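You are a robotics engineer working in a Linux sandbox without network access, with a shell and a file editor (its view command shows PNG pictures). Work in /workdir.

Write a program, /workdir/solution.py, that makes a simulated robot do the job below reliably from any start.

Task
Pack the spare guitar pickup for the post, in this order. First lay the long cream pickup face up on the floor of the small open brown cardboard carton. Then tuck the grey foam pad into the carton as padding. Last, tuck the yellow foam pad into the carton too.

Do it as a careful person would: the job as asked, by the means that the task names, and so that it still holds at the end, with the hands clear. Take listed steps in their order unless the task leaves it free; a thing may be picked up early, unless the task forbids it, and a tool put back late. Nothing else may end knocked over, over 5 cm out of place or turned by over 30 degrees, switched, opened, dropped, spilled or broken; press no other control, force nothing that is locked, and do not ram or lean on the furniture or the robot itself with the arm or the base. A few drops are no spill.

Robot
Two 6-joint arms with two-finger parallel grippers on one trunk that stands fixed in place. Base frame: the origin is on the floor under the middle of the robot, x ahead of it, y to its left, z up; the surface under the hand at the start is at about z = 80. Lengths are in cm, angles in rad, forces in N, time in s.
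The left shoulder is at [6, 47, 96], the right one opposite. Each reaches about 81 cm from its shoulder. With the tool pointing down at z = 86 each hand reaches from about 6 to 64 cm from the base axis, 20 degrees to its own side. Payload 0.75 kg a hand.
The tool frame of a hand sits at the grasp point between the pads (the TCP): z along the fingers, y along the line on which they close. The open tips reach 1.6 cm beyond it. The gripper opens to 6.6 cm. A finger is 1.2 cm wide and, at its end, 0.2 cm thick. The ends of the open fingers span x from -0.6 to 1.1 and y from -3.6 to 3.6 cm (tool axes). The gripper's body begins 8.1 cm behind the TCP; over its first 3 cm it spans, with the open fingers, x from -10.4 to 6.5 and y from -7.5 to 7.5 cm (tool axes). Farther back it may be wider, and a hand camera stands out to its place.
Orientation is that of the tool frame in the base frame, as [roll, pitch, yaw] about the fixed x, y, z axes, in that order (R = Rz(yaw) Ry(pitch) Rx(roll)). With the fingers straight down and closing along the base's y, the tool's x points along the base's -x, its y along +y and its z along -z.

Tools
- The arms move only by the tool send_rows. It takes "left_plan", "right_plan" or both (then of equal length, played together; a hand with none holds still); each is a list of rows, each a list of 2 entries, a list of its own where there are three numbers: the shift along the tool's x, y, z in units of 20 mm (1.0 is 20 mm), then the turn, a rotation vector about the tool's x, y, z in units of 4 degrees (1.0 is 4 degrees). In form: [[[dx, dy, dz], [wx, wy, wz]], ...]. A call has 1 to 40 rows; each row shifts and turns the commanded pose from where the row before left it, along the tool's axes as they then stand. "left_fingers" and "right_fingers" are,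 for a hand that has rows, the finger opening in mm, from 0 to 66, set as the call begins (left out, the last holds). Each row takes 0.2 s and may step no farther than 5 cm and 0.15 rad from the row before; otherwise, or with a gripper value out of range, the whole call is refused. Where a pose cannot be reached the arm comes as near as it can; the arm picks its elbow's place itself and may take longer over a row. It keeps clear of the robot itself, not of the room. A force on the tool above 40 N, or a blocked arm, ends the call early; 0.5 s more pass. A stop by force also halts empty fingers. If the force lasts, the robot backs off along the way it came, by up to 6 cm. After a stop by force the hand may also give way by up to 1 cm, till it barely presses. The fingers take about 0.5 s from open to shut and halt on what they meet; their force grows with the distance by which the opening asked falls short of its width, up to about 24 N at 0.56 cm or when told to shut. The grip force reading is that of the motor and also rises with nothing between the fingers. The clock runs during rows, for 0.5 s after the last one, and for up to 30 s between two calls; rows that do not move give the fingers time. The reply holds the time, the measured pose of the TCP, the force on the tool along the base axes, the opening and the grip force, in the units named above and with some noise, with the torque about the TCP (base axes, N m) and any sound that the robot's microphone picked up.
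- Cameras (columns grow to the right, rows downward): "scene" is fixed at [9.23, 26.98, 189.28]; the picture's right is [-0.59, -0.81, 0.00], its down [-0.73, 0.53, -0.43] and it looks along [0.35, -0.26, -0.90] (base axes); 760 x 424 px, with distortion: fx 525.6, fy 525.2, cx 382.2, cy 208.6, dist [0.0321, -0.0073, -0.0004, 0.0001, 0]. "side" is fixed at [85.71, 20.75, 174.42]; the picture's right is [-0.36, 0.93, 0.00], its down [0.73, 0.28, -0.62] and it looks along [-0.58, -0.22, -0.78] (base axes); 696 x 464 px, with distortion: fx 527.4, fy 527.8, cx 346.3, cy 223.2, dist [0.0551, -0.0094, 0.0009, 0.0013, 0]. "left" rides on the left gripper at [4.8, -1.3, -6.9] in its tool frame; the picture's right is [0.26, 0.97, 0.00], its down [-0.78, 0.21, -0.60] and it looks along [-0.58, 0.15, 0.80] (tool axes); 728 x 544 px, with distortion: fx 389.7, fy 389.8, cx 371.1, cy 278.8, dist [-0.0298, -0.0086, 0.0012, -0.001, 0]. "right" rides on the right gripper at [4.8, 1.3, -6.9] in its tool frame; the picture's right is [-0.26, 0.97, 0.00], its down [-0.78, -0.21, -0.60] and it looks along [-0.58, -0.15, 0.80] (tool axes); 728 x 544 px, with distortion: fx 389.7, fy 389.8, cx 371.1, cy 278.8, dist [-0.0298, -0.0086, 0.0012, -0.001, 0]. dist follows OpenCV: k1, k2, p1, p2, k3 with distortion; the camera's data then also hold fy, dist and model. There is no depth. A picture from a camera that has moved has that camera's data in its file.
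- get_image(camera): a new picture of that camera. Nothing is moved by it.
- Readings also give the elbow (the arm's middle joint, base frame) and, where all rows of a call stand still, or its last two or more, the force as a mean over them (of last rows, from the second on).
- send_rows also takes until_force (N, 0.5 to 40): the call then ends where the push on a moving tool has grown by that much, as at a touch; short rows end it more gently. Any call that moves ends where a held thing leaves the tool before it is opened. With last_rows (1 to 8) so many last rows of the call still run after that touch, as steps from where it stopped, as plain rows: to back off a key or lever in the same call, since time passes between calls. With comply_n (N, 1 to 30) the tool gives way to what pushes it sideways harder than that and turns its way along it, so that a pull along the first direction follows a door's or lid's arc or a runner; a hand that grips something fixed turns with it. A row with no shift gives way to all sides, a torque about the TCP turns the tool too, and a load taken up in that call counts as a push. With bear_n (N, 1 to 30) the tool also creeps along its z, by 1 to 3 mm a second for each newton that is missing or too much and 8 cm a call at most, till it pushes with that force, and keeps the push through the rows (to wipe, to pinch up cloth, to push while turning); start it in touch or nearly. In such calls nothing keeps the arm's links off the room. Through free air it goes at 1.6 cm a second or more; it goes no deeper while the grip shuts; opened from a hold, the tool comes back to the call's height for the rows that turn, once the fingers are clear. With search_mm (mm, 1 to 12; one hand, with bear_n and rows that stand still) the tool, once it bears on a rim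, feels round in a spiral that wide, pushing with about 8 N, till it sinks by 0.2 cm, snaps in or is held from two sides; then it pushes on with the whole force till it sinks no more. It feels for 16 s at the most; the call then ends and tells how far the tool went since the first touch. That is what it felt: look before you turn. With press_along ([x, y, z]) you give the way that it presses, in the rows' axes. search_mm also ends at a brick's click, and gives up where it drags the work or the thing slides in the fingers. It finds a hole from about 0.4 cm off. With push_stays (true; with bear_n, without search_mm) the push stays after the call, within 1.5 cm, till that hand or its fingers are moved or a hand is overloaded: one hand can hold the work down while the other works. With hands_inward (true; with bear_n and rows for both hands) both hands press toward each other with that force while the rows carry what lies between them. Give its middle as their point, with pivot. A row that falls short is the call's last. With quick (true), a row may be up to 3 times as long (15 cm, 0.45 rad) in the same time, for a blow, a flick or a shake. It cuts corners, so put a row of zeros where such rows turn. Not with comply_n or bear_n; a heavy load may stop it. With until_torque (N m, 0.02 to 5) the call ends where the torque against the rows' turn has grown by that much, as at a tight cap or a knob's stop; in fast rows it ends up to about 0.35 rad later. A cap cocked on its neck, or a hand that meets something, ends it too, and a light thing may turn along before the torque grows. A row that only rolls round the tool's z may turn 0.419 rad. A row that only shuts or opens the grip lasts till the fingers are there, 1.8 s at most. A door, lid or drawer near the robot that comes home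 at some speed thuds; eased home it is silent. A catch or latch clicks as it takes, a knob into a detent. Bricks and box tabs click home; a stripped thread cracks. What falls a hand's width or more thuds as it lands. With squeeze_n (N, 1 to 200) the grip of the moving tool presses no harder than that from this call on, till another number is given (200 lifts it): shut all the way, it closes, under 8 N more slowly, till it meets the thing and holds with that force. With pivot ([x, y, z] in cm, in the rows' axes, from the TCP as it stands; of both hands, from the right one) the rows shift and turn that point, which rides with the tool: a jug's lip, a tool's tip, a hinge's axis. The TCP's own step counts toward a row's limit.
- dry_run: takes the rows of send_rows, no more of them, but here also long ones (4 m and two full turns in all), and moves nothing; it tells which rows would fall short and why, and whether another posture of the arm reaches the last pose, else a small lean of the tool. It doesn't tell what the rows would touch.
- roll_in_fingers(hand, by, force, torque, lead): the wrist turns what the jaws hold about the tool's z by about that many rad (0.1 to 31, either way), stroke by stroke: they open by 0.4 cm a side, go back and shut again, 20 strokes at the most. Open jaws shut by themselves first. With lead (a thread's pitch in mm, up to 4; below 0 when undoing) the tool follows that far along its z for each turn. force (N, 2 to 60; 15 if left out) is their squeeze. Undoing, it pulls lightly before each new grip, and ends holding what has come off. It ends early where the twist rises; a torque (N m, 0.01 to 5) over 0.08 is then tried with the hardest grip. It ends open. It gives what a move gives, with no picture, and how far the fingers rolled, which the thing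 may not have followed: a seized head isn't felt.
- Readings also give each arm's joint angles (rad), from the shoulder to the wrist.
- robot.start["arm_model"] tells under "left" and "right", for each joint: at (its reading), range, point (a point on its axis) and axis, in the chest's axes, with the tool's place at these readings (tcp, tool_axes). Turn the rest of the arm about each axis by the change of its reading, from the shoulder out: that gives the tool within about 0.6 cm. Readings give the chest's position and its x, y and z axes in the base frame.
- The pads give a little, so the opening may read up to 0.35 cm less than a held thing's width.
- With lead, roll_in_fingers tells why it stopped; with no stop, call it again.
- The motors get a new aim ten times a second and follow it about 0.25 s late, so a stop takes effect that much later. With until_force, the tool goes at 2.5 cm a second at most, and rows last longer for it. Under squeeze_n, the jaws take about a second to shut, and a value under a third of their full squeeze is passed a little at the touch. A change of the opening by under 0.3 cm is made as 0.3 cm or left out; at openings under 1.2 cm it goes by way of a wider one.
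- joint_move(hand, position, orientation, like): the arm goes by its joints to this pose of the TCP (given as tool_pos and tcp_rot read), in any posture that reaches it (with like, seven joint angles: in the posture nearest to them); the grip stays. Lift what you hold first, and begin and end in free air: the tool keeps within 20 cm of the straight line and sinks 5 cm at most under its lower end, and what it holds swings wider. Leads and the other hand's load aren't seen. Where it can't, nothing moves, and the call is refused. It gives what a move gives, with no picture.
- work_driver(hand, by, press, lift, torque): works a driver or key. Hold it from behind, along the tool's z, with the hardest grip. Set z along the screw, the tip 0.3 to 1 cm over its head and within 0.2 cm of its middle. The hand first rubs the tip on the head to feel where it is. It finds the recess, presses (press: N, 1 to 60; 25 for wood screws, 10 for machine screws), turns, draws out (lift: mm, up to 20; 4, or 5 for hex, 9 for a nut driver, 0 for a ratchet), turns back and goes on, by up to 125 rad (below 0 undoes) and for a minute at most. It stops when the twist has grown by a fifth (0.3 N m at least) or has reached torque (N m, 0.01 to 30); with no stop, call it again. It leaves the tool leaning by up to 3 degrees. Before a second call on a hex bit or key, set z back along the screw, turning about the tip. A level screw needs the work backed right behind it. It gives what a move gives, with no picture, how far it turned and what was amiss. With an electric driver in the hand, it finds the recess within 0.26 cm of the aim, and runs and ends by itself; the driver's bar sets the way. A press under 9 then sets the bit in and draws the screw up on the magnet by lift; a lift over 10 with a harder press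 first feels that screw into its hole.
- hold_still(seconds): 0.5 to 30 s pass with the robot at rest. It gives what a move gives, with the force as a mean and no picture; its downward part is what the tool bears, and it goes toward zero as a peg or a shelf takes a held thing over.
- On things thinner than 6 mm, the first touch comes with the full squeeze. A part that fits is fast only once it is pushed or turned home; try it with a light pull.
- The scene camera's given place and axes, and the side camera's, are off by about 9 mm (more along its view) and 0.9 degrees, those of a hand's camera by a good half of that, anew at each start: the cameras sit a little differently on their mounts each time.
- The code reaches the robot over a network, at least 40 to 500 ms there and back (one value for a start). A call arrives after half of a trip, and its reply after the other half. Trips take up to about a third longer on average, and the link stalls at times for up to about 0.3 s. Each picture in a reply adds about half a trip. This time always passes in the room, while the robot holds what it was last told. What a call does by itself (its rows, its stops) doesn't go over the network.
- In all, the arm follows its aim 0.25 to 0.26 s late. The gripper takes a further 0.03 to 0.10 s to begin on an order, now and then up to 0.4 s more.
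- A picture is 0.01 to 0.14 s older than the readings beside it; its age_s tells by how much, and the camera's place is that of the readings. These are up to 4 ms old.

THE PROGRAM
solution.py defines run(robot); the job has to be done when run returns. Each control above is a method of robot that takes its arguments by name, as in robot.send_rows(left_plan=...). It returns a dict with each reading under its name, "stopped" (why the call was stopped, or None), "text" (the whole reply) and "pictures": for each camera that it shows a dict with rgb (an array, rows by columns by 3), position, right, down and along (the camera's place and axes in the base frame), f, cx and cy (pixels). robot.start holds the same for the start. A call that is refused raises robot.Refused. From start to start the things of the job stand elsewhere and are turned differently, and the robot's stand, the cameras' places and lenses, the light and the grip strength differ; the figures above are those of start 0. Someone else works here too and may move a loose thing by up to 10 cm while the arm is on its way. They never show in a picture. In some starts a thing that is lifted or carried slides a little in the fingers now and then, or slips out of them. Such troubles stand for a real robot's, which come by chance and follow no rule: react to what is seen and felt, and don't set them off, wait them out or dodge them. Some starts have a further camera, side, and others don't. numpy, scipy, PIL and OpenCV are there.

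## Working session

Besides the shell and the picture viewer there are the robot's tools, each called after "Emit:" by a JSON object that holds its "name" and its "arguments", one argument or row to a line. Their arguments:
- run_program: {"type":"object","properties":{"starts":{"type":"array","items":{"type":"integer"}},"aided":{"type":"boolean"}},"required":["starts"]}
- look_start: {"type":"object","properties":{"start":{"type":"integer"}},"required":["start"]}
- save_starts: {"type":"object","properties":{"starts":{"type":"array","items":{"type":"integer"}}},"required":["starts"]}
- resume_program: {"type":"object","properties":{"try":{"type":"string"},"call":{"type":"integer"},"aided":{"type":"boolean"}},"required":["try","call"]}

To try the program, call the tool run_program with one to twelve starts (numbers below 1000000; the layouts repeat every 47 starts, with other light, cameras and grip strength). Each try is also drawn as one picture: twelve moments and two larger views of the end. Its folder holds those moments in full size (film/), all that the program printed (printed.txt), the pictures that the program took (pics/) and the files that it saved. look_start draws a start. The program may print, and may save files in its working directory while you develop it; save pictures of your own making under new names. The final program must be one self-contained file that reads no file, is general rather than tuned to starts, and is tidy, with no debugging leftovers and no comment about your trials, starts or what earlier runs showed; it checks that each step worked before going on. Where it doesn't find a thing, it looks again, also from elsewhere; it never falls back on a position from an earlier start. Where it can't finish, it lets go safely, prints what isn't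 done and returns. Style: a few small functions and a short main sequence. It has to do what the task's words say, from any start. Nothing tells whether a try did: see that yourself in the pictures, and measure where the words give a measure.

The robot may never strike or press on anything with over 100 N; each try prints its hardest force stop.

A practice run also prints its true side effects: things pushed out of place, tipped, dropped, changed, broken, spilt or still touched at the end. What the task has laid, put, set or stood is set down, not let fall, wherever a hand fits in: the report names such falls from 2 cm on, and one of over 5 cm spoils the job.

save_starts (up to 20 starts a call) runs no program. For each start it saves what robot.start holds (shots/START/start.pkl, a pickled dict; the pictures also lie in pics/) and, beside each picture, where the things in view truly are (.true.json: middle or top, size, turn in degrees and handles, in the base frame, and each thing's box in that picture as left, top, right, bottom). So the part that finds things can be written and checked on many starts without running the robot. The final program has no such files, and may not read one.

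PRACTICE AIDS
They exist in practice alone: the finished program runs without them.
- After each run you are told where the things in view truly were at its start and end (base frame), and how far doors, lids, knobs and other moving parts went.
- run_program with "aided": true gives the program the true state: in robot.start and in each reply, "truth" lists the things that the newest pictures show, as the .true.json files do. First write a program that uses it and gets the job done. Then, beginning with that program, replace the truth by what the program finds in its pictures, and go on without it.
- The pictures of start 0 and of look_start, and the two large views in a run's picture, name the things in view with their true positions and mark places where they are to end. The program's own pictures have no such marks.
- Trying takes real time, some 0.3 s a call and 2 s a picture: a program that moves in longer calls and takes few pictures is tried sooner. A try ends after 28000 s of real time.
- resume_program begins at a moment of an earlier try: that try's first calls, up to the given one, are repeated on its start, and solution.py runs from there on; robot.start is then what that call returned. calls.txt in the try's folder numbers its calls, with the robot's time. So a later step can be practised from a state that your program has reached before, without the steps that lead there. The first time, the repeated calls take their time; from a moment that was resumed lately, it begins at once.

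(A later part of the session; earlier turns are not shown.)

```bash
cd /workdir/dev; cat job.py
```

```text
# ---------------------------------------------------------------- the job

FLOOR, RIM, INSIDE = 0.4, 3.6, 6.6
FLARE = 0.39

# tips: their height over the thing's foot; open, shut: openings round it and on it; roll: lean toward the pickup's side;
# entry, slot: where it passes the rim and where it ends, along the carton and across toward the pickup's side;
# release: where, across and up, upright fingers have room to let go of a pad.
Way = namedtuple("Way", "tips open shut roll entry slot release", defaults=[0.0, None, None, None])
WAYS = {PICKUP: Way(0.5, 3.4, 1.5, 0.0, (-0.5, 0.2), (-1.1, 2.25)),
        GREY: Way(1.7, 5.5, 3.0, 0.0, (-1.7, -0.5), (-2.3, -0.9), (-0.3, 2.6)),
        YELLOW: Way(1.8, 6.6, 3.6, 0.25, (3.0, -0.5), (3.2, -1.0), (-0.55, 3.15)),
        ON_SIDE: Way(0.7, 3.2, 1.2),
        FACE_DOWN: Way(0.65, 3.4, 1.5)}
ORDER = (PICKUP, GREY, YELLOW)
TUCKS = ((2.7, -0.5), (2.3, -0.3), (2.0, -0.4), (2.9, -0.5), (2.4, 0.1))


class Job:
    """The two arms, where things were last seen, and the steps of the packing."""

    def __init__(self, robot):
        self.robot = robot
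        self.arms = [Arm(robot, side) for side in ("left", "right")]
        self.packer, self.side = self.arms[0], 1
        self.where, self.last, self.form = {}, {}, {shape: shape for shape in (CARTON, *ORDER)}
        self.mistaken, self.handled, self.packed = [], set(), set()

    # ------------------------------------------------------------ looking

    def overview(self):
        """Pictures of the fixed cameras with both arms out of the way."""
        for arm in self.arms:
            arm.park()
        cameras = [name for name in ("scene", "side") if name in self.robot.start["pictures"]]
        return [View(self.robot.get_image(camera=name)["pictures"][name]) for name in cameras]

    def lookout(self, place):
        """A picture of the bench around a place, from high above."""
        arm = self.arms[int(place[1] < 0)]
        arm.go(flat([*place, BENCH], arm.bearing(pose([*place, 0]))), [-7, 0, 20], (0, 0))
        view = arm.look()
        arm.park()
        return view

    def lookouts(self, shapes):
        """Pictures of the bench, set by set, from ever new places."""
        yield self.overview() + [self.lookout(self.last[shape][:2, 3]) for shape in shapes if shape in self.last]
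        for y in (20, 40, 4):
            yield [self.lookout((40, y)), self.lookout((40, -y))]

    def forms(self, shape):
        """The ways in which a thing may lie."""
        return (PICKUP, ON_SIDE, FACE_DOWN) if shape is PICKUP and shape in self.handled else (shape,)

    def credit(self, shape, T):
        """What speaks for a place (the thing was near it) and against it (it was far off, ruled out or taken)."""
        near = min(1, (20 - apart(T, self.last[shape])) / 8) if shape in self.last else 0
        ruled_out = sum(other is shape and apart(T, place) < 4 for other, place in self.mistaken)
        taken = any(apart(T, place) < 4 for other, place in self.where.items() if other is not shape)
        return 0.3 * (near - ruled_out - taken)

    def search(self, shapes):
        """Finds roughly where things lie."""
        for views in self.lookouts(shapes):
            found = [(score, shape, T) for shape in shapes for form in self.forms(shape)[::2] for view in views
                     for score, T in candidates(view, form) if score > 0.3]
            while found:
                score, shape, T = max(found, key=lambda one: one[0] + self.credit(*one[1:]))
                if score + self.credit(shape, T) > 0.5:
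                    self.where[shape] = aligned(T, self.last.get(shape, T))
                found = [one for one in found if one[1] is not shape]
            shapes = [shape for shape in shapes if shape not in self.where]
            if not shapes:
                return
        raise Trouble(f"the {shapes[0].name} is nowhere to be seen")

    def approach(self, arm, shape, tips, lean, slack, **options):
        """Takes the fingertips to a point by a thing, again and again until a look finds the thing unmoved."""
        wide = tips[2] > 8
        for _ in range(5):
            frame = self.where[shape]
            if tips[2] < 6 and length(carry(frame, tips) - carry(arm.at, TIP)) > 5:
                arm.rise(7)
            arm.go(frame, tips, lean, **options)
            view = self.look(arm)
            if shape is PICKUP and shape in self.handled and GREY in self.where:
                cover(view, GREY, self.where[GREY], 1.0)
            steady = not wide or shape is CARTON and (arm.held or GREY in self.handled and arm.levelled)
            tipped = self.form[shape] is not shape
            bounds = dict(need=0.55 if tipped or shape is CARTON else 0.65, tint=0 if steady else 0.3,
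                          lean=0.015 if steady and not tipped else 0.06)
            fit = recognise(view, self.forms(shape) if wide else [self.form[shape]], frame, **bounds)
            if fit is None:
                if wide and not arm.held:
                    self.mistaken.append((shape, self.where.pop(shape)))
                raise Trouble(f"the {shape.name} is not where it was")
            clear = shape is CARTON and not steady and fit.seen > 0.7 and min(fit.ends, fit.sides) > 0.85
            T = self.where[shape] = self.last[shape] = aligned(arm.level(view, fit.pose) if clear else fit.pose, frame)
            self.form[shape] = fit.shape
            if apart(frame, T) < slack and abs(yaw_of(inv(frame) @ T)) < 0.2:
                return view
        raise Trouble(f"the {shape.name} does not lie still")

    def look(self, arm):
        """A picture from a hand, with what it holds checked and blanked out."""
        view, shape = arm.look(), arm.held
        if shape:
            if not arm.gripping:
                raise Trouble(f"the {shape.name} is not in the fingers")
            note_hold(arm, view)
            fit = fit_shape(view, shape, arm.at @ arm.in_hand, (30, 20, 12, 7, 4), lean=0.15, lift=1.0, shift=1.0)
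            if self.form[shape] is PICKUP and min(fit.ends, fit.sides) > 0.8:
                arm.in_hand[:3, 3] = (inv(arm.at) @ fit.pose)[:3, 3] * [1, 0, 1]
            cover(view, shape, arm.at @ arm.in_hand, 1.4 if shape is PICKUP else 0.4)
        return view

    # ------------------------------------------------------------ planning

    def use(self, arm):
        for other in self.arms:
            if other is not arm:
                other.park()

    def slot(self, place, height):
        return np.array([place[0], self.side * place[1], height])

    def plan(self):
        """Chooses the packing arm and, while the carton is empty, which way round it is filled."""
        options = []
        for arm in self.arms:
            for yaw in (0,) if self.packed else (0, np.pi):
                frame = self.where[CARTON] @ flat([0, 0, 0], yaw)
                cost = np.mean([arm.lean(frame, [u, 0, 7])[0] for u in (-2, 3)])
                cost += 0.02 * sum(min(arm.best_grip(self.where[s], 0)[0], 10) for s in ORDER if s in self.where)
                options.append((cost if arm is self.packer and not yaw else 1.1 * cost + 0.1, arm, frame))
        _, self.packer, self.where[CARTON] = min(options, key=lambda option: option[0])
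        if not self.packed:
            self.side = 1 if carry(inv(self.where[CARTON]), self.packer.chain.shoulder)[1] > 0 else -1

    def lean_for(self, shape, pitch=0.0, roll=0.0):
        return self.packer.lean(self.where[CARTON], self.slot(WAYS[shape].entry, 7), (pitch, self.side * roll))[1]

    def survey(self, shape):
        """Looks into the carton with the packing arm's empty hand."""
        if CARTON not in self.where:
            self.search([CARTON])
        for _ in range(3):
            self.plan()
            arm, frame = self.packer, self.where[CARTON]
            self.use(arm)
            lean = self.lean_for(shape)
            view = self.approach(arm, CARTON, vantage(lean), lean, 1.2, opening=WIDE)
            self.plan()
            if self.packer is arm and abs(yaw_of(inv(frame) @ self.where[CARTON])) < 1.5:
                return view
        raise Trouble("no arm gets a good look at the carton")

    def room(self):
        """For every place on the map, how much bare bench there is around it."""
        bare = np.zeros(MAP.shape[:2])
        for view in self.overview():
            _, T = candidates(view, CARTON)[0]
            if apart(T, self.where[CARTON]) < 5:
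                view.place[:2, 3] += self.where[CARTON][:2, 3] - T[:2, 3]
            plain = cv2.medianBlur(from_above(view, likeness(view, PLAIN), 0), 5) > 0.5
            bare += np.where(plain, 1, -2) * (from_above(view, np.ones(view.hidden.shape), 0) > 0.5)
        return cv2.distanceTransform((bare > 0).astype(np.uint8), cv2.DIST_L2, 5) * CELL

    def spot(self, arm, lean, pitch, room):
        """A bare place where one arm can set a thing down and the packing arm takes it easily."""
        options = []
        for place, free in zip(MAP[::6, ::6].reshape(-1, 2), room[::6, ::6].ravel()):
            if free > 3.5 and 25 < place[0] < 50 and apart(flat([*place, 0], 0), pose(arm.chain.shoulder)) < 64:
                for turned in (-0.6, 0, 0.6, np.pi - 0.6, np.pi, np.pi + 0.6):
                    T = flat([*place, BENCH], self.packer.bearing(pose([*place, 0])) + turned)
                    cost = 4 * arm.lean(T, UP * 7, lean)[0] + self.packer.best_grip(T, pitch)[0]
                    options.append((cost + 0.6 * max(7 - free, 0) ** 2 + 0.01 * apart(T, arm.at), T))
        if not options:
            raise Trouble("there is no bare place on the bench")
        return min(options, key=lambda option: option[0])[1]

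    # ------------------------------------------------------------ handling

    def line_up(self, arm, shape, pitch):
        """Brings the open fingers to just over a thing that has been seen from near; returns the last view and the lean."""
        way = WAYS[self.form[shape]]
        _, lean, self.where[shape] = arm.best_grip(self.where[shape], pitch)
        self.approach(arm, shape, UP * way.tips + backward(lean) * (7 - way.tips), lean, 0.9)
        return self.approach(arm, shape, UP * way.tips + backward(lean) * (4.3 - way.tips), lean, 0.6, opening=way.open), lean

    def lift(self, arm, shape, foot, lean):
        """Shuts the fingers on a thing whose foot is at a point of the tool frame, and lifts it clear."""
        arm.held, arm.in_hand = shape, pose(foot * [1, 0, 1], hand(np.eye(4), [0, 0, 0], (lean[0], 0))[:3, :3].T)
        arm.taken = self.where[shape], lean
        self.handled.add(shape)
        arm.fingers(WAYS[self.form[shape]].shut)
        note_hold(arm, arm.look())
        arm.rise(WAYS[shape].tips + 5.5)
        self.look(arm)

    def pick_up(self, arm, shape, pitch):
        """Takes a thing that lies upright; returns the pitch of the grip."""
        tips, lean = UP * WAYS[shape].tips, self.line_up(arm, shape, pitch)[1]
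        arm.go(self.where[shape], tips, lean, within=0.45)
        fit = recognise(arm.look(), [shape], self.where[shape], need=0.4, tint=0, radius=0, lean=0.015)
        if fit is None or length(carry(inv(fit.pose) @ arm.at, TIP) - tips) > 0.85:
            raise Trouble(f"the {shape.name} is not between the fingers")
        self.lift(arm, shape, (inv(arm.at) @ fit.pose)[:3, 3], lean)
        return lean[0]

    def carrying(self, arm, point, lean):
        """Where the fingertips are when the held thing's foot is at a point."""
        return point + hand(np.eye(4), [0, 0, 0], lean)[:3, :3] @ (TIP - arm.in_hand[:3, 3])

    def set_down(self, arm, T, lean):
        """Sets the held thing on the bench and draws the fingers off it, toward the side to which they lean."""
        shape = arm.held
        for height in (5.5, 1.2, -0.1):
            arm.go(T, self.carrying(arm, UP * height, lean), lean, touching=height < 1)
        arm.held, self.where[shape] = None, T
        arm.fingers(WAYS[shape].open)
        note_pic(arm)
        if abs(lean[1]) > 0.5:
            arm.go(T, [0, 2.2 * np.sign(lean[1]), 2.0], lean, touching=True)
        arm.rise(8)

    def roll_over(self, arm, pitch, room):
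        """Gives the tipped pickup a quarter turn toward its base: takes it leaning one way, sets it down leaning the other."""
        view, lean = self.line_up(arm, PICKUP, 0)
        frame, form = self.where[PICKUP], self.form[PICKUP]
        side = base_side(view, frame) if form is ON_SIDE else -np.sign(carry(inv(frame), arm.chain.shoulder)[1])
        frame[2, 3] = BENCH
        lean = arm.lean(frame, UP * 7, (lean[0], -0.44 * side * (apart(frame, self.where[CARTON]) > 6)))[1]
        for height in (3.6, 2.2, WAYS[form].tips):
            arm.go(frame, UP * height, lean, touching=height < 1)
        self.lift(arm, PICKUP, TIP + 0.9 * UP, lean)
        lean = (lean[0], 0.7 * side)
        self.set_down(arm, self.spot(arm, lean, pitch, room), lean)
        self.form[PICKUP] = PICKUP

    def fetch(self, shape):
        """Gets a thing into the packing hand, by way of another place on the bench if it lies badly for that hand."""
        pitch, limit = self.lean_for(shape)[0], 2.0
        for _ in range(9):
            if shape not in self.where:
                self.search([shape])
            costs = {arm: arm.best_grip(self.where[shape], pitch if arm is self.packer else 0)[0] for arm in self.arms}
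            direct = costs[self.packer] < limit and self.form[shape] is shape
            arm = self.packer if direct else min(costs, key=costs.get)
            room = None if direct else self.room()
            self.use(arm)
            _, lean, self.where[shape] = arm.best_grip(self.where[shape], pitch if direct else 0)
            self.approach(arm, shape, vantage(lean), lean, 2.0, opening=WIDE)
            if direct:
                if self.form[shape] is shape and arm.best_grip(self.where[shape], pitch)[0] < limit + 2:
                    return self.pick_up(arm, shape, pitch)
            elif self.form[shape] is not shape:
                self.roll_over(arm, pitch, room)
            else:
                lean, limit = (self.pick_up(arm, shape, 0), 0), 30.0
                self.set_down(arm, self.spot(arm, lean, pitch, room), lean)
        raise Trouble(f"the {shape.name} cannot be brought within reach")

    def hover(self, arm, place, lean):
        """Brings the held thing to just over a place in the carton; False if the carton is not under it."""
        for height, slack in ((RIM + 2.2, 1.3), (RIM + 0.9, 0.6)):
            frame = self.where[CARTON]
            arm.go(frame, self.carrying(arm, self.slot(place, height), lean), lean, within=height - RIM - 0.3)
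            fit = fit_shape(self.look(arm), CARTON, frame, (28, 20, 12, 7, 4), lean=0.02, lift=0.3, shift=0.4)
            note_fit("hover", CARTON, fit)
            if fit.sides < 0.6 or apart(fit.pose, frame) > slack:
                return False
            self.where[CARTON] = aligned(fit.pose, frame)
        return True

    def put_in(self, shape, pitch):
        """Lowers the held thing into the carton and lets go of it."""
        arm, (roll, entry, slot, release) = self.packer, WAYS[shape][-4:]
        lean = self.lean_for(shape, pitch, roll)
        if shape is PICKUP:
            entry = (entry[0], entry[1] - 3.2 * np.tan(self.side * lean[1]))
            slot = (slot[0], entry[1] + 0.3)
        if not self.hover(arm, entry, lean):
            self.approach(arm, CARTON, vantage(lean, 9 * np.sign(arm.mount[1, 3]), 12), lean, 1.2)
            if not self.hover(arm, entry, lean):
                raise Trouble("the carton has shifted")
        frame = self.where[CARTON]
        arm.go(frame, self.carrying(arm, self.slot(entry, RIM - 0.9), lean), lean)
        arm.go(frame, self.carrying(arm, self.slot(slot, 2.25), lean), lean, touching=shape is not PICKUP)
        tips = self.carrying(arm, self.slot(slot, FLOOR + 0.05), lean)
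        if release:
            tips[2] = release[1] + 1.5 * abs(lean[1])
        arm.go(frame, tips, lean, touching=True)
        note_pic(arm)
        if release:
            tips[1] = self.side * release[0] - lean[1]
        self.let_go(arm, frame, tips, lean)
        del self.where[shape]
        self.packed.add(shape)

    def let_go(self, arm, frame, tips, lean):
        """Opens the fingers and eases them before they rise: pressing on both walls, they would take the carton along."""
        width, arm.held = arm.held.width, None
        for _ in range(4):
            arm.go(frame, tips, lean, opening=width + 0.95, touching=True)
            note_pic(arm)
            free = arm.opening > width + 0.6
            arm.fingers(arm.opening - 0.35)
            tips = tips + backward(lean) * (6 - tips[2] if free else 0.6)
            arm.go(frame, tips, lean, touching=True)
            note_pic(arm)
            if free:
                return
        raise Trouble("the fingers are caught in the carton")

    # ------------------------------------------------------------ in the carton

    def lying(self, view, shape):
        """A thing's fit in the carton's frame, or None if it is not in there as it should be."""
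        frame = self.where[CARTON]
        guess = frame @ pose(self.slot(WAYS[shape].slot, FLOOR))
        bounds = dict(radius=3, lean=0.2, shift=0.7) if shape is YELLOW else dict(radius=8, lean=0.1)
        fit = recognise(view, [form._replace(solid=False) for form in self.forms(shape)], guess, need=0.4, lift=0.8, **bounds)
        note_lying(shape, fit, fit and inv(frame) @ fit.pose)
        if fit is None or fit.shape.name != shape.name:
            return None
        T = inv(frame) @ fit.pose
        fallen = shape is PICKUP and (tilt_of(T) > 0.35 or abs(T[2, 3] - FLOOR) > 1.3)
        return None if fallen or abs(T[0, 3]) > 4.5 or abs(T[1, 3]) > 2.8 else fit._replace(pose=T)

    def settled(self, shape, fit, slack):
        """Whether the pickup lies by its wall, or a pad level and under the rim."""
        if shape is PICKUP:
            return self.side * fit.pose[1, 3] > WAYS[shape].slot[1] - 0.3
        top = carry(fit.pose, outline(shape)[0] + UP * shape.height)[:, 2].max()
        return top < RIM + slack and abs(fit.pose[2, 1]) < 0.12 and fit.ends > 0.75

    def spread(self, T):
        """Slides the pickup against its wall by opening the fingers between it and the wall opposite."""
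        arm, frame, lean = self.packer, self.where[CARTON], self.lean_for(PICKUP)
        roll = self.side * lean[1]
        height, drop = 1.0 + abs(np.sin(roll)), 1.5 * np.sin(roll)
        behind = 0.2 + (RIM - height - drop) * max(np.tan(FLARE - roll), 0) / np.cos(lean[0])
        ahead = 0.2 + (FLOOR + PICKUP.height - height + drop) * np.tan(FLARE + roll) / np.cos(lean[0])
        low, high = behind - INSIDE / 2, WAYS[PICKUP].slot[1] - PICKUP.width / 2 - ahead
        start = (T[0, 3] + 0.7 + np.tan(lean[0]), min(self.side * T[1, 3] - PICKUP.width / 2 - ahead - 0.4, (low + high) / 2))
        arm.go(frame, self.slot(start, 4.5), lean, opening=0)
        arm.go(frame, self.slot(start, height), lean, within=0.6)
        arm.go(frame, self.slot((start[0], (low + high) / 2), height), lean, touching=True)
        arm.fingers((high - low) / np.cos(roll) + 0.15)
        note_pic(arm)
        arm.fingers(1.4)
        arm.rise(7)

    def press(self, shape, fit, count):
        """Tucks a pad down with both fingertips level, by the end of the pickup and toward its higher side."""
        place = self.slot(TUCKS[count] if shape is YELLOW else WAYS[shape].slot, 0)
        if fit and (count or shape is GREY):
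            place[1] = np.clip(place[1] + 3 * fit.pose[2, 1], -1.2, 1.2)
        arm, frame = self.packer, self.where[CARTON] @ pose(place)
        if arm.lean(frame, UP * 6.5)[1][1]:
            frame = flat(frame[:3, 3], arm.bearing(frame))
        lean = arm.lean(frame, UP * 6.5)[1]
        for height in (6.5, 4.5, 1.5):
            arm.go(frame, UP * height, lean, opening=2.4, touching=height < 2)
        note_pic(arm)
        arm.rise(7)

    # ------------------------------------------------------------ the steps

    def recover(self):
        """Sets down what a hand still holds, notes where a lost thing fell and lifts the hands."""
        for arm in self.arms:
            if arm.held and arm.gripping:
                arm.rise(8)
                self.set_down(arm, *arm.taken)
            elif arm.held:
                self.where[arm.held] = self.last[arm.held] = flat([*arm.at[:2, 3], BENCH], yaw_of(arm.at @ arm.in_hand))
                arm.held = None
            if not arm.parked:
                arm.rise(8)

    def attempt(self, step, tries):
        """Repeats a step until it reports that it is done, tidying up after each trouble."""
        troubled = False
        for _ in range(tries):
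            try:
                if troubled:
                    self.recover()
                troubled = False
                if step():
                    return True
            except Trouble as trouble:
                print("Trying again:", trouble)
                troubled = True
        return False

    def pack(self, shape):
        """Gets one thing into its place in the carton, whatever state earlier attempts left; False if it is not in."""
        nudges = []

        def step():
            view, count = self.survey(shape), len(nudges)
            fit = self.lying(view, shape) if shape in self.handled else None
            if fit is None and (shape is PICKUP or shape not in self.packed):
                return self.put_in(shape, self.fetch(shape))
            self.packed.add(shape)
            if fit and self.settled(shape, fit, 0.3 * max(count, 1)):
                return True
            if count == (2 if shape is PICKUP else len(TUCKS)):
                print(f"The {shape.name} was put in, but is not seen to have settled.")
                return True
            nudges.append(fit)
            return self.spread(fit.pose) if shape is PICKUP else self.press(shape, fit, count)

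        return self.attempt(step, 14)

    def withdraw(self):
        self.recover()
        for arm in self.arms:
            arm.park()
        return True


def run(robot):
    job = Job(robot)
    job.attempt(lambda: job.search([CARTON, *ORDER]), 1)
    for number, shape in enumerate(ORDER):
        if not job.pack(shape):
            print("Not done, still to go into the carton:", ", ".join(left.name for left in ORDER[number:]))
            break
    job.attempt(job.withdraw, 3)
```

```bash
cd /workdir/dev; cat vis.py find.py
```

```text
from collections import namedtuple
from functools import cached_property

import cv2
import numpy as np
from scipy.ndimage import map_coordinates
from scipy.optimize import least_squares
from scipy.spatial.transform import Rotation

BENCH = 80.0
UP = np.array([0.0, 0.0, 1.0])

# colour: ranges of log brightness, red/green and blue/green against the bench; fade: how fast likeness ends beyond them.
# mix, gamma: RGB weights and curve under which the edges stand out; solid: the sides do so too, not only the top.
Shape = namedtuple("Shape", "name length width height radius foot colour mix gamma solid glare fade",
                   defaults=[1.0, False, 0.0, (0.2, 0.07, 0.08)])
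CARTON = Shape("carton", 11.2, 7.2, 3.6, 1.0, 0.0, ((-0.7, 0.9), (0.13, 0.4), (-0.45, -0.17)), (1.5, 0, -1.5), solid=True)
PICKUP = Shape("pickup", 7.05, 1.84, 1.45, 0.91, 0.2, ((0.45, 2), (-0.06, 0.06), (-0.14, 0.04)), (0, 0, 1))
GREY = Shape("grey pad", 5.97, 3.97, 2.8, 0.2, 0.1, ((0.38, 1), (-0.07, 0.0), (0.01, 0.1)), (0, 0, 1))
YELLOW = Shape("yellow pad", 4.04, 5.04, 2.8, 0.2, 0.1, ((0.3, 2), (-0.08, 0.08), (-0.6, -0.12)), (-1, 2.5, -1), 0.1, True, 0.7)
ON_SIDE = PICKUP._replace(name="pickup on its side", width=1.25, height=1.8, radius=0.1, foot=0.6)
FACE_DOWN = Shape("pickup on its face", 8.4, 2.1, 1.55, 1.04, 1.3, ((-0.9, 0.3), (-0.06, -0.01), (0.03, 0.09)), (-7, -0.45, 7), 0.1,
                  fade=(0.2, 0.03, 0.03))

# ends, sides: the shares of these edges that were met where they are in view; seen: the share in view.
Fit = namedtuple("Fit", "shape pose ends sides seen")


class Trouble(Exception):
    """A step did not come off as planned."""


# ---------------------------------------------------------------- geometry

def pose(at=(0, 0, 0), axes=None):
    T = np.eye(4)
    T[:3, 3] = at
    if axes is not None:
        T[:3, :3] = axes
    return T


def turn(vector):
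    return Rotation.from_rotvec(vector).as_matrix()


def turn_of(R):
    return Rotation.from_matrix(R[:3, :3]).as_rotvec()


def flat(at, yaw):
    return pose(at, turn(UP * yaw))


def yaw_of(T):
    return np.arctan2(T[1, 0], T[0, 0])


def tilt_of(T):
    return np.arccos(np.clip(T[2, 2], -1, 1))


def carry(T, points):
    return np.asarray(points, float) @ T[:3, :3].T + T[:3, 3]


def inv(T):
    return np.linalg.inv(T)


def length(v):
    return float(np.linalg.norm(v))


def apart(A, B):
    return length(A[:2, 3] - B[:2, 3])


def wrapped(angle, period=2 * np.pi):
    return (angle + period / 2) % period - period / 2


def aligned(T, like):
    """A symmetric thing's pose, laid level and with its ends named as in another pose."""
    return flat(T[:3, 3], yaw_of(like) + wrapped(yaw_of(T) - yaw_of(like), np.pi))


def nudged(T, x):
    """T shifted and turned, both in its own axes."""
    return T @ pose(x[:3], turn(x[3:]))


def outline(shape, count=120):
    """Evenly spaced points on the foot of a shape and their outward normals."""
    a = np.linspace(0, 2 * np.pi, 64, endpoint=False) + np.pi / 64
    normal = np.c_[np.cos(a), np.sin(a)]
    ring = np.sign(normal) * (np.array([shape.length, shape.width]) / 2 - shape.radius) + shape.radius * normal
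    ring = np.vstack([ring, ring[:1]])
    run = np.r_[0, np.cumsum(np.linalg.norm(np.diff(ring, axis=0), axis=1))]
    s = (np.arange(count) + 0.5) * run[-1] / count
    side = np.diff(ring, axis=0)[np.searchsorted(run, s) - 1]
    side /= np.linalg.norm(side, axis=1)[:, None]
    zero = np.zeros(count)
    return np.c_[np.interp(s, run, ring[:, 0]), np.interp(s, run, ring[:, 1]), zero], np.c_[side[:, 1], -side[:, 0], zero]


# ---------------------------------------------------------------- pictures

class View:
    """A picture, its camera's pose and the pixels that hide what lies behind them."""

    def __init__(self, picture, place=None):
        self.lens = picture
        self.place = place
        if place is None:
            axes = np.array([picture["right"], picture["down"], picture["along"]]).T
            self.place = pose(picture["position"], Rotation.from_matrix(axes).as_matrix())
        self.rgb = cv2.GaussianBlur(picture["rgb"].astype(np.float32), (0, 0), 0.8)
        self.hidden = np.zeros(self.rgb.shape[:2], np.uint8)

    def project(self, points, place=None):
        place = self.place if place is None else place
        q = (points - place[:3, 3]) @ place[:3, :3]
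        depth = np.maximum(q[..., 2], 0.3)
        x, y = q[..., 0] / depth, q[..., 1] / depth
        k1, k2, p1, p2, k3 = self.lens.get("dist", [0] * 5)
        r = np.minimum(x * x + y * y, 2.0)
        gain = 1 + r * (k1 + r * (k2 + r * k3))
        u = x * gain + 2 * p1 * x * y + p2 * (r + 2 * x * x)
        v = y * gain + 2 * p2 * x * y + p1 * (r + 2 * y * y)
        f = self.lens["f"]
        return np.stack([f * u + self.lens["cx"], self.lens.get("fy", f) * v + self.lens["cy"]], -1)

    def shows(self, pixels):
        return sample(self.hidden, pixels, order=0, mode="constant", cval=1) == 0

    def hide(self, points, margin):
        hull = cv2.convexHull(self.project(points).clip(-9000, 9000).astype(np.int32))
        cv2.fillConvexPoly(self.hidden, hull, 1)
        cv2.polylines(self.hidden, [hull], True, 1, 2 * margin)

    @cached_property
    def bench(self):
        pixels = self.rgb[::6, ::6][self.hidden[::6, ::6] == 0] + 1
        plain = pixels[(pixels.max(1) < 1.3 * pixels.min(1)) & (abs(pixels[:, 1] - 120) < 60)]
        return np.median(plain, 0) if len(plain) > 50 else np.full(3, 115.0)

    def contrast(self, shape):
        burnt = ((self.rgb.min(2, keepdims=True) - 235) / 15).clip(0, 1)
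        light = self.rgb * (1 + shape.glare * burnt) / self.bench + 0.05
        return (light ** shape.gamma / shape.gamma @ shape.mix).astype(np.float32)


def sample(image, pixels, order=1, mode="nearest", cval=0):
    return map_coordinates(image, [pixels[..., 1], pixels[..., 0]], order=order, mode=mode, cval=cval)


def find_edges(view, image, pixels, ahead, outside, reach):
    """Along each normal, the nearby place where the image falls most steeply outward."""
    normal = (ahead - pixels)[:, ::-1] * [1, -1]
    normal *= np.sign(((outside - pixels) * normal).sum(1))[:, None]
    normal /= np.linalg.norm(normal, axis=1)[:, None] + 1e-12
    steps = np.arange(-reach - 1.5, reach + 1.6, 0.5)
    line = pixels[:, None] + normal[:, None] * steps[:, None]
    values, seen = sample(image, line), view.shows(line)
    fall = (values[:, :-6] - values[:, 6:]) * (seen[:, :-6] & seen[:, 6:])
    best = (fall * (1 - 0.5 * (steps[3:-3] / reach) ** 2)).argmax(1)
    seen = view.shows(pixels + 2 * normal) & view.shows(pixels - 2 * normal)
    return pixels + normal * steps[3:-3][best][:, None], normal, seen, fall[np.arange(len(best)), best]


def fit_shape(view, shape, guess, reaches, lean, lift, shift):
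    """Moves a shape from a guess onto its edges in the picture; lean, lift and shift are how far off the guess may be."""
    image, x = view.contrast(shape), np.zeros(6)
    spread = np.array([shift, shift, lift, lean, lean, 0.5])
    ring, normal = outline(shape)
    for reach in reaches:
        T = nudged(guess, x)
        facing = ((carry(inv(T), view.place[:3, 3]) - ring) * normal).sum(1) > 0
        levels = [ring + UP * shape.height, ring + UP * np.where(facing, shape.foot, shape.height)[:, None]]
        points, other = levels[::-1] if shape.solid else levels
        pixels = [view.project(carry(T, points + 0.01 * d)) for d in (0, np.cross(UP, normal), normal)]
        edges, across, seen, fall = find_edges(view, image, *pixels, reach)

        def off(T, points):
            return ((view.project(carry(T, points)) - edges) * across).sum(1)

        def misses(x):
            miss = off(nudged(guess, x), points)[seen & (fall > 0.1)] / max(1.7, reach / 3.5)
            return np.r_[np.sign(miss) * np.sqrt(np.log1p(miss ** 2)) * min(1, 7 / reach), x / spread]

        if reach < 10:
            points = np.where((abs(off(T, other)) < abs(off(T, points)))[:, None], other, points)
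        x = least_squares(misses, x, max_nfev=15).x
    met = seen & (fall > 0.1) & (abs(off(nudged(guess, x), points)) < 2.2)
    ends = abs(normal[:, 0]) > 0.7
    return Fit(shape, nudged(guess, x), *[met[part].sum() / max(seen[part].sum(), 5) for part in (ends, ~ends)], seen.mean())


# ---------------------------------------------------------------- fingers

# Corners of the +y finger of a shut gripper, in tool axes: outer ridge, tip and far inner edge.
FINGER_EDGES = np.array([[[1.467, 1.463, -1.4], [0.835, 0.229, 1.6]],
                         [[0.835, 0.05, 1.6], [-0.154, 0.05, 1.6]],
                         [[-0.154, 0.044, 1.6], [-1.747, 0.472, -3.0]]])
FINGER_BODY = np.array([[0.835, 0.0, 1.6], [0.835, 0.23, 1.6], [-0.154, 0.0, 1.6], [-0.154, 0.23, 1.6],
                        [2.2, 0.6, -4.8], [2.2, 2.9, -4.8], [-2.4, 0.6, -4.8], [-2.4, 2.9, -4.8]])


def finger(points, opening, sign):
    return (points + [0, opening / 2, 0]) * [1, sign, 1]


def fit_mount(view, opening):
    """The hand camera's true place in the tool frame, from the outline of the open fingers."""
    t = np.linspace(0.1, 0.9, 12)[:, None, None]
    a, b = FINGER_EDGES[:, 0], FINGER_EDGES[:, 1]
    along, inner = (a + (b - a) * t).reshape(-1, 3), np.array([0.2, 0.5, -0.5])
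    points = np.vstack([finger(along, opening, s) for s in (1, -1)])
    ahead = np.vstack([finger((a + (b - a) * (t + 0.001)).reshape(-1, 3), opening, s) for s in (1, -1)])
    outside = np.vstack([finger(along + 0.01 * (along - inner), opening, s) for s in (1, -1)])
    image = -np.log(view.rgb.max(2).clip(25, 110))
    normal = find_edges(view, image, *[view.project(p) for p in (points, ahead, outside)], 4)[1]
    shifts = np.stack(np.meshgrid(*[np.arange(-2, 2.01, 0.125)] * 3), -1).reshape(-1, 3)
    pixels, soft = view.project(points - shifts[:, None]), cv2.GaussianBlur(image, (0, 0), 3)
    score = (sample(soft, pixels - 7 * normal) - sample(soft, pixels + 7 * normal)).clip(-0.5, 0.5).mean(1)
    guess, x = pose(shifts[score.argmax()]) @ view.place, np.zeros(6)
    for reach in (16, 10, 6, 4):
        pixels = [view.project(p, nudged(guess, x)) for p in (points, ahead, outside)]
        edges, across, seen, fall = find_edges(view, image, *pixels, reach)

        def misses(x):
            miss = ((view.project(points, nudged(guess, x)) - edges) * across).sum(1)
            return np.r_[miss[seen & (fall > 0.12)], x[3:] / 0.01]

        x = least_squares(misses, x, loss="soft_l1").x
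    return nudged(guess, x), (abs(misses(x)[:-3]) < 1).sum() / len(points)


# ---------------------------------------------------------------- finding

CELL = 0.25
PLAIN = ((-0.3, 0.35), (-0.06, 0.06), (-0.08, 0.08))
MAP = np.stack(np.meshgrid(np.arange(16, 70, CELL), np.arange(-62, 62, CELL), indexing="ij"), -1)


def likeness(view, colour, fade=CARTON.fade):
    """How well each pixel suits a colour; a channel that is burnt out may stand for any brighter value."""
    burnt = np.moveaxis(view.rgb > 240, -1, 0) * (colour[0][0] > -0.3)
    least = r, g, b = np.moveaxis(np.log((view.rgb + 1) / view.bench), -1, 0)
    R, G, B = least + burnt
    like = 1 - 0.25 * burnt.all(0)
    for (low, high), under, over, blur in zip(colour, (G, R - g, B - g), (g, r - G, b - G), fade):
        like = like * (1 - np.maximum(low - under, over - high) / blur).clip(0, 1)
    return (like * (view.hidden == 0)).astype(np.float32)


def from_above(view, image, height):
    pixels = view.project(np.dstack([MAP, np.full(MAP.shape[:2], BENCH + height)]))
    return cv2.remap(image, pixels.clip(-9, 9000).astype(np.float32), None, cv2.INTER_LINEAR)


def overlay(plan, shape, yaw, inner, outer):
    """At every place of the map, the mean over a band that follows a shape's outline."""
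    steps = np.arange(-34, 35) * CELL
    local = abs(np.stack(np.meshgrid(steps, steps, indexing="ij"), -1) @ turn(UP * yaw)[:2, :2])
    local -= np.array([shape.length, shape.width]) / 2 - shape.radius
    out = np.linalg.norm(local.clip(0), axis=-1) + local.max(-1).clip(None, 0) - shape.radius
    band = ((out > inner) & (out < outer)).astype(np.float32)
    return cv2.filter2D(plan, -1, band / band.sum(), borderType=cv2.BORDER_CONSTANT)


def candidates(view, shape, foot=0.0):
    """The likeliest places of a shape in a picture, as (score, pose)."""
    like = likeness(view, shape.colour, shape.fade)
    top = from_above(view, like, foot + shape.height)
    body, rim = (np.minimum(top, from_above(view, like, 0)), -0.7) if shape is CARTON else (top, -9)
    yaws = np.arange(0, np.pi, np.pi / 24)
    scores = np.array([overlay(top, shape, a, rim, 0) - 1.5 * overlay(body, shape, a, 0.4, 1.5) for a in yaws])
    best, found = scores.max(0) - 0.04 * (abs(MAP[..., 0] - 40) - 15).clip(0), []
    for _ in range(3):
        i, j = np.unravel_index(best.argmax(), best.shape)
        found.append((best[i, j], flat([*MAP[i, j], BENCH + foot], yaws[scores[:, i, j].argmax()])))
        best[np.linalg.norm(MAP - MAP[i, j], axis=-1) < 0.7 * max(shape.length, shape.width)] = -1
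    return found


def coloured(view, shape, T):
    """The share of a shape's top that shows its colour."""
    ring = outline(shape, 40)[0]
    rings = [ring * share for share in ((0.96,) if shape is CARTON else (0.5, 0.8))]
    pixels = view.project(carry(T, np.vstack(rings) + UP * shape.height))
    seen = view.shows(pixels)
    return sample(likeness(view, shape.colour, shape.fade), pixels[seen]).sum() / max(seen.sum(), 5)


def cover(view, shape, T, longer):
    """Blanks a thing out of a picture."""
    ring = outline(shape._replace(length=shape.length + longer), 24)[0]
    view.hide(carry(T, np.vstack([ring, ring + UP * shape.height])), 6)


def recognise(view, shapes, guess, need=0.65, tint=0.3, radius=20, lean=0.06, lift=0.6, shift=3.0):
    """The best fit of one of the shapes near a guess or, failing that, elsewhere in the picture; None if there is none."""
    def guesses():
        for shape in shapes:
            yield shape, guess, (12, 7, 4)
            yield shape, guess, (40, 28, 20, 12, 7, 4)
            for score, T in candidates(view, shape, guess[2, 3] - BENCH):
                if score > 0.3 and apart(T, guess) < radius:
                    for yaw in (0, np.pi / 2) if shape.length < 1.52 * shape.width else (0,):
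                        yield shape, aligned(T @ flat([0, 0, 0], yaw), guess), (28, 20, 12, 7, 4)

    best = None
    for shape, T, reaches in guesses():
        fit = fit_shape(view, shape, T, reaches, lean, lift, shift)
        likely = fit.seen > 0.3 and tilt_of(fit.pose) < 0.08 + 3.5 * lean and fit.pose[2, 3] > T[2, 3] - 3 * lift
        if likely and min(fit.ends, fit.sides) > need and coloured(view, shape, fit.pose) >= tint:
            best, need = fit, min(fit.ends, fit.sides)
            if need > 0.85:
                break
    return best


def base_side(view, T):
    """The side, along its y, on which the dark base plate juts from the ends of a pickup that lies on its side."""
    darkest = cv2.erode(view.rgb.max(2), np.ones((7, 7)))
    ears = np.array([[x, 0.7, 1.15] for x in (-4.0, -3.8, 3.9, 4.1)])
    return min((1, -1), key=lambda side: sample(darkest, view.project(carry(T, ears * [1, side, 1]))).mean())
```

```bash
cd /workdir/dev; cat kin.py arm.py; cat dbg.py
```

```text
# ---------------------------------------------------------------- arms

DOWN = np.diag([-1.0, 1.0, -1.0])
JOINTS = [0, 1, 3, 4, 5, 6]


class Chain:
    """Forward and inverse kinematics of one arm."""

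    def __init__(self, start, side):
        model = start["arm_model"][side]
        chest = pose(start["chest position"], np.array(start["chest axes"]).T)
        self.at, self.range, points, axes = (np.array(model[k])[JOINTS] for k in ("at", "range", "point", "axis"))
        self.points, self.axes = carry(chest, points), axes @ chest[:3, :3].T
        self.axes /= np.linalg.norm(self.axes, axis=1)[:, None]
        self.tool = chest @ pose(model["tcp"], Rotation.from_matrix(np.array(model["tool_axes"]).T).as_matrix())
        self.shoulder = self.points[1]

    def forward(self, q):
        T, points, axes = np.eye(4), [], []
        for point, axis, R in zip(self.points, self.axes, turn(self.axes * (q - self.at)[:, None])):
            points.append(carry(T, point))
            axes.append(T[:3, :3] @ axis)
            T = T @ pose(point - R @ point, R)
        T = T @ self.tool
        return T, np.c_[np.cross(axes, T[:3, 3] - points), axes].T

    def inverse(self, goal, q):
        for _ in range(40):
            T, J = self.forward(q)
            miss = np.r_[goal[:3, 3] - T[:3, 3], turn_of(goal[:3, :3] @ T[:3, :3].T)]
            if length(miss * [1, 1, 1, 20, 20, 20]) < 0.002:
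                break
            step = np.linalg.solve(J.T @ J + 1e-3 * np.eye(6), J.T @ miss)
            q = q + step / max(1.0, abs(step).max() / 0.3)
        return q


TIP = np.array([0.34, 0.0, 1.6])
WIDE = 6.6
NEVER = 1000.0


def hand(frame, tips, lean):
    """Tool pose with the fingertips at a point of a frame, leaning toward the camera's side and the frame's y."""
    return frame @ pose(tips, turn([-lean[1], 0, 0]) @ turn([0, -lean[0], 0]) @ DOWN) @ pose(-TIP)


def backward(lean):
    """The way back along the fingers, per unit of height."""
    axis = hand(np.eye(4), [0, 0, 0], lean)[:3, 2]
    return axis / axis[2]


def vantage(lean, aside=0.0, distance=9.0):
    """Where the fingertips stand, from a thing on the bench, for the hand's camera to see all of it."""
    tips = 2 * UP + hand(np.eye(4), [0, 0, 0], lean)[:3, :3] @ [2.5, aside, -distance]
    return tips + backward(lean) * max(8.5 - tips[2], 0)


LEANS = np.radians([(pitch, roll) for pitch in range(0, 41, 2) for roll in range(-40, 41, 2)])
WRISTS = np.array([carry(hand(np.eye(4), [0, 0, 0], lean), [0, 0, -20]) for lean in LEANS])


class Arm:
    """One arm, steered by its readings and by what its camera shows."""

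    def __init__(self, robot, side):
        self.robot, self.side = robot, side
        self.chain = Chain(robot.start, side)
        self.droop, self.reach = np.zeros(3), 58.2
        self.lag = np.array([[-3, -20, -5, -3, -3, -3], [3, 3, 5, 3, 3, 3]]) / 1000
        self.held = self.in_hand = self.taken = None
        self.parked = self.calibrated = self.levelled = False
        self.read(robot.start)
        self.command = self.reading
        self.mount = inv(self.reading) @ View(robot.start["pictures"][side]).place

    def read(self, reply):
        axes = Rotation.from_euler("xyz", reply[self.side + "_tcp_rot"]).as_matrix()
        self.reading = pose(reply[self.side + "_tool_pos"], axes)
        self.joints = self.chain.inverse(self.reading, np.array(reply[self.side + "_joint angles"])[JOINTS])
        self.opening = reply[self.side + "_opening"]
        self.gripping = self.opening > 1 and reply[self.side + "_gripper_force"] > 0.55

    def bearing(self, T):
        d = T[:3, 3] - self.chain.shoulder
        return np.arctan2(d[1], d[0])

    def bend(self, T):
        """The turn from the orientation read to the true one, which swings round with the waist."""
        return turn(turn(UP * self.bearing(T)) @ self.droop)

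    @property
    def at(self):
        return pose(self.reading[:3, 3], self.bend(self.reading) @ self.reading[:3, :3])

    def lean(self, frame, tips, wanted=(0, 0)):
        """The lean nearest to a wanted one with which the fingertips reach a point, and what it costs."""
        wrists = carry(frame, tips) + WRISTS @ frame[:3, :3].T @ self.bend(frame)
        far = np.linalg.norm(wrists - self.chain.shoulder, axis=1) > self.reach
        twist = abs(wrapped(yaw_of(frame) - self.bearing(frame)))
        costs = (((LEANS - wanted) / [0.2, 0.12]) ** 2).sum(1) + 0.1 * twist ** 2 + NEVER * (far | (twist > 2.7))
        return costs.min(), LEANS[costs.argmin()]

    def best_grip(self, T, pitch):
        """Cost, frame and lean for taking a thing from the better of its two ends."""
        frames = [T, T @ flat([0, 0, 0], np.pi)]
        options = [(*self.lean(frame, UP * 7, (pitch, 0)), frame) for frame in frames]
        return min(options, key=lambda option: option[0])

    def split(self, T):
        """An orientation as a lean and a yaw, the yaw within the wrist's range about the arm's bearing."""
        axis = np.cross(-UP, T[:3, 2])
        lean = axis * np.arccos(np.clip(-T[2, 2], -1, 1)) / max(length(axis), 1e-9)
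        return np.r_[lean, wrapped(yaw_of(turn(-lean) @ T[:3, :3] @ DOWN) - self.bearing(T)) + self.bearing(T)]

    def between(self, A, B, share):
        x = self.split(A) * (1 - share) + self.split(B) * share
        return pose(A[:3, 3] * (1 - share) + B[:3, 3] * share, turn(x[:3]) @ turn(UP * x[3]) @ DOWN)

    def send(self, command, speed, opening=None, rest=1):
        """Runs the commanded pose along a line."""
        sweep = length(self.split(command) - self.split(self.command))
        count = int(max(length(command[:3, 3] - self.command[:3, 3]) / (0.2 * speed), sweep / 0.11)) + 1
        path = [self.between(self.command, command, k / count) for k in range(count + 1)] + [command] * rest
        fingers = {} if opening is None else {self.side + "_fingers": float(np.clip(10 * opening, 0, 66))}
        self.parked = False
        for first in range(0, len(path) - 1, 40):
            part = path[first:first + 41]
            steps = [inv(a) @ b for a, b in zip(part, part[1:])]
            rows = [[(s[:3, 3] / 2).tolist(), (np.degrees(turn_of(s)) / 4).tolist()] for s in steps]
            try:
                reply = self.robot.send_rows(**{self.side + "_plan": rows}, **fingers)
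            except self.robot.Refused as refusal:
                raise Trouble(f"the {self.side} arm's move was refused: {refusal}") from refusal
            self.read(reply)
            self.command = self.reading if reply["stopped"] else part[-1]
            if reply["stopped"]:
                # In a stretched arm the joints' friction alone can pass for a collision.
                self.reach -= 1.0 * (self.joints[2] < 0.9 and "force" in reply["stopped"])
                raise Trouble(f"the {self.side} arm stopped: {reply['stopped']}")

    def move(self, goal, opening=None, touching=False):
        """Goes to a pose, leading each joint by the lag that friction gave it in that direction before."""
        goal = pose(goal[:3, 3], self.bend(goal).T @ goal[:3, :3])
        near = length(goal[:3, 3] - self.reading[:3, 3]) < 9 and length(self.split(goal) - self.split(self.reading)) < 0.4
        before = self.joints
        for share in () if near else (0.3, 0.6, 0.9):
            before = self.chain.inverse(self.between(self.reading, goal, share), before)
        target = self.chain.inverse(goal, before)
        way, moving = (target > before).astype(int), abs(target - before) > 0.001
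        strain = self.chain.inverse(self.command, self.joints) - self.joints
        aim = target + np.where(moving, self.lag[way, range(6)], strain)
        q0 = self.joints
        self.send(self.chain.forward(aim)[0], 3 if touching else 6 if near else 15, opening)
        MOVES.append((self.side, q0, before, target, aim, self.joints, near, touching, self.held is not None, self.reading[:3, 3], self.chain.forward(self.joints)[1]))
        if near and not touching:
            self.lag[way[moving], np.flatnonzero(moving)] = (aim - self.joints)[moving].clip(-0.06, 0.06)

    def go(self, frame, tips, lean, within=np.inf, **options):
        """Brings the fingertips to a point of a frame, leaning further where the reach asks for it."""
        cost, lean = self.lean(frame, tips, lean)
        if cost >= NEVER:
            raise Trouble(f"the {self.side} arm cannot reach far enough")
        self.move(hand(frame, tips, lean), **options)
        for _ in range(2):
            if length(carry(self.at, TIP) - carry(frame, tips)) > within:
                self.move(hand(frame, tips + 1.5 * backward(lean), lean))
                self.move(hand(frame, tips, lean), **options)

    def rise(self, height, **options):
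        """Lifts the fingertips straight up to a height over the bench."""
        self.move(pose(UP * max(BENCH + height - carry(self.at, TIP)[2], 0)) @ self.at, **options)

    def fingers(self, opening):
        self.send(self.command, 1.0, opening, rest=2)

    def park(self):
        if not self.parked:
            sign = np.sign(self.chain.shoulder[1])
            if carry(self.at, TIP)[2] < BENCH + 7:
                self.rise(8)
            self.go(flat(self.chain.shoulder * [1, 1, 0] + [18, 3 * sign, BENCH], -0.45 * sign), [0, 0, 20], (0, 0), opening=WIDE)
            self.parked = True

    def look(self):
        picture = self.robot.get_image(camera=self.side)["pictures"][self.side]
        if not self.calibrated and self.opening > WIDE - 0.2:
            mount, found = fit_mount(View(picture, self.mount), self.opening)
            if found > 0.7:
                self.mount, self.calibrated = mount, True
        view = View(picture, self.at @ self.mount)
        for sign in (1, -1):
            view.hide(carry(self.at, finger(FINGER_BODY, self.opening, sign)), 4)
        return view

    def level(self, view, T):
        """Corrects the hand's lean, and the view, by a thing that lies flat; returns that thing's pose as then seen."""
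        in_hand = inv(self.at) @ T
        self.droop = self.droop + 0.8 * turn(-UP * self.bearing(self.reading)) @ np.cross(T[:3, 2], UP)
        view.place, self.levelled = self.at @ self.mount, True
        return self.at @ in_hand


import pickle as _pk
np.set_printoptions(precision=2, suppress=True, linewidth=200)
LOG=[]; MOVES=[]; TRUTH={}; LINES=[]; SPY=[None]
NM={CARTON.name:'open screw carton',PICKUP.name:'cream spare pickup',GREY.name:'grey foam cleaning pad',YELLOW.name:'yellow foam wax applicator'}
_print=print
def say(*a): LINES.append('#%d t%.0f '%(SPY[0].n,SPY[0].clock)+' '.join(str(x) for x in a))
def print(*a): say('>>',*a); _print('#%d'%SPY[0].n,*a)
def tpose(shape):
    t=TRUTH[NM[shape.name]]
    if 'corners' in t:
        c=np.array(t['corners']); a=c[1]-c[0]+c[2]-c[3]; b=c[2]-c[1]+c[3]-c[0]
        if (length(a)<length(b))!=(shape.name==YELLOW.name): a=b
        y=np.arctan2(a[1],a[0])
    else: y=np.radians(t['yaw'])
    return flat([*t['centre'][:2],80],y)
def truth_line(job):
    if NM[CARTON.name] not in TRUTH: return ''
    C=aligned(tpose(CARTON),job.where.get(CARTON,job.last.get(CARTON,np.eye(4)))); o='TRUTH carton %s %.0f z%.1f'%(C[:2,3],np.degrees(yaw_of(C)),TRUTH[NM[CARTON.name]]['centre'][2])
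    for sh in (PICKUP,GREY,YELLOW):
        if NM[sh.name] not in TRUTH: continue
        t=TRUTH[NM[sh.name]]; r=inv(C)@aligned(tpose(sh),C)
        if length(r[:2,3])<8: o+=' | %s %s z%.1f yaw%.0f top%s %s'%(sh.name[:4],r[:2,3]*[1,job.side],t['centre'][2],np.degrees(yaw_of(r)),t.get('top_z') or t['foot_top_z'][1],t.get('tilt',''))
    return o
class Spy:
    def __init__(s,robot):
        s.r=robot; s.start=dict(robot.start); s.Refused=robot.Refused; s.clock=0; s.n=0; s.pic=0; s.note(robot.start); SPY[0]=s
        if NOSIDE: s.start['pictures']={k:v for k,v in s.start['pictures'].items() if k!='side'}
    def note(s,r):
        s.clock=r.get('clock',s.clock); s.last=r if 'clock' in r else s.last
        for t in r.get('truth',[]): TRUTH[t['name']]=t
        return r
    def __getattr__(s,k):
        def f(**kw):
            s.n+=1; r=s.note(getattr(s.r,k)(**kw))
            if r.get('stopped'): say('TEXT',r['text'][:400])
            return r
        return f
NOSIDE=False
_move=Arm.move
def _m(self,goal,*a,**kw):
    try: _move(self,goal,*a,**kw)
    finally:
        L=self.robot.last
        say('  ',self.side[0],'to',carry(goal,TIP),'err',carry(self.at,TIP)-carry(goal,TIP),'rot %.1f'%np.degrees(length(turn_of(inv(goal)@self.at))),'tilt %.0f'%np.degrees(np.arccos(min(1,-goal[2,2]))),'F',np.round(L[self.side+'_ft_force']),'o',self.opening,L[self.side+'_gripper_force'])
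Arm.move=_m
_look=Arm.look
def _l(self):
    v=_look(self); v.n=self.robot.n
    LOG.append(dict(n=v.n,side=self.side,at=self.at,mount=self.mount,opening=self.opening,held=self.held and self.held.name,in_hand=self.in_hand,truth=dict(TRUTH),where={k.name:T for k,T in JOB[0].where.items()},jside=JOB[0].side,tags=[]))
    return v
Arm.look=_l
def fs(fit): return 'None' if fit is None else '%s yaw %.0f tilt %.1f e%.2f s%.2f seen%.2f'%(fit.pose[:3,3],np.degrees(yaw_of(fit.pose)),np.degrees(tilt_of(fit.pose)),fit.ends,fit.sides,fit.seen)
def note_fit(tag,shape,fit): say('   fit',tag,shape.name,fs(fit)); LOG[-1]['tags'].append((tag,shape.name,fit and tuple(fit)[1:]))
_rec=recognise
def recognise(view,shapes,guess,**kw):
    fit=_rec(view,shapes,guess,**kw); shape=fit.shape if fit else shapes[0]; note_fit('rec',shape,fit); LOG[-1].setdefault('calls',[]).append(([s.name for s in shapes],shape.solid,guess,kw,view.place,fit and tuple(fit)[1:]))
    if fit: LINES[-1]+=' col%.2f'%coloured(view,shape,fit.pose)
    return fit
def note_hold(arm,view):
    T=arm.at@arm.in_hand; fit=fit_shape(view,arm.held,T,(30,20,12,7,4),lean=.15,lift=1.,shift=1.); d=inv(T)@fit.pose
    say('   hold',arm.held.name,d[:3,3],np.degrees(turn_of(d)).round(),'e%.2f s%.2f col%.2f'%(fit.ends,fit.sides,coloured(view,arm.held,T)),'in_hand',arm.in_hand[:3,3],'true',carry(inv(arm.at),TRUTH[NM[arm.held.name]]['centre']) if TRUTH else '',TRUTH.get(NM[arm.held.name],{}).get('tilt',''))
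def note_pic(arm): arm.look(); say('   pic o',arm.opening,truth_line(JOB[0]),'' if JOB[0].packed else [TRUTH.get(NM['pickup'],{}).get(k) for k in ('centre','tilt')])
def note_lying(shape,fit,T):
    LOG[-1]['tags'].append(('lying',shape.name,T))
    say('   lying',shape.name,None if T is None else (T[:3,3]*[1,JOB[0].side,1],np.degrees(T[2,:2]*[1,JOB[0].side]).round()),'droop',np.degrees(JOB[0].packer.droop),truth_line(JOB[0]))
JOB=[None]; _init=Job.__init__
def _i(self,robot): JOB[0]=self; _init(self,robot)
Job.__init__=_i
def _wrap(name):
    f=getattr(Job,name)
    def g(self,*a,**k):
        say('==',name,*[getattr(x,'name',getattr(x,'side','')) if not isinstance(x,np.ndarray) else '' for x in a]); r=f(self,*a,**k)
        if name=='search': say('   where',{k.name:T[:2,3] for k,T in self.where.items()})
        if name=='spot': say('   spot',r[:2,3],np.degrees(yaw_of(r)))
        return r
    setattr(Job,name,g)
for _n in ('search','survey','fetch','pick_up','set_down','spot','put_in','hover','let_go','spread','press','recover','roll_over'): _wrap(_n)
_run=run
def run(robot):
    try: _run(Spy(robot))
    finally:
        _print('end t%.0f'%SPY[0].clock,JOB[0].packer.side,truth_line(JOB[0]))
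        open('log.txt','w').write('\n'.join(LINES)); _pk.dump(LOG,open('log.pkl','wb')); _pk.dump(MOVES,open('moves.pkl','wb'))
```

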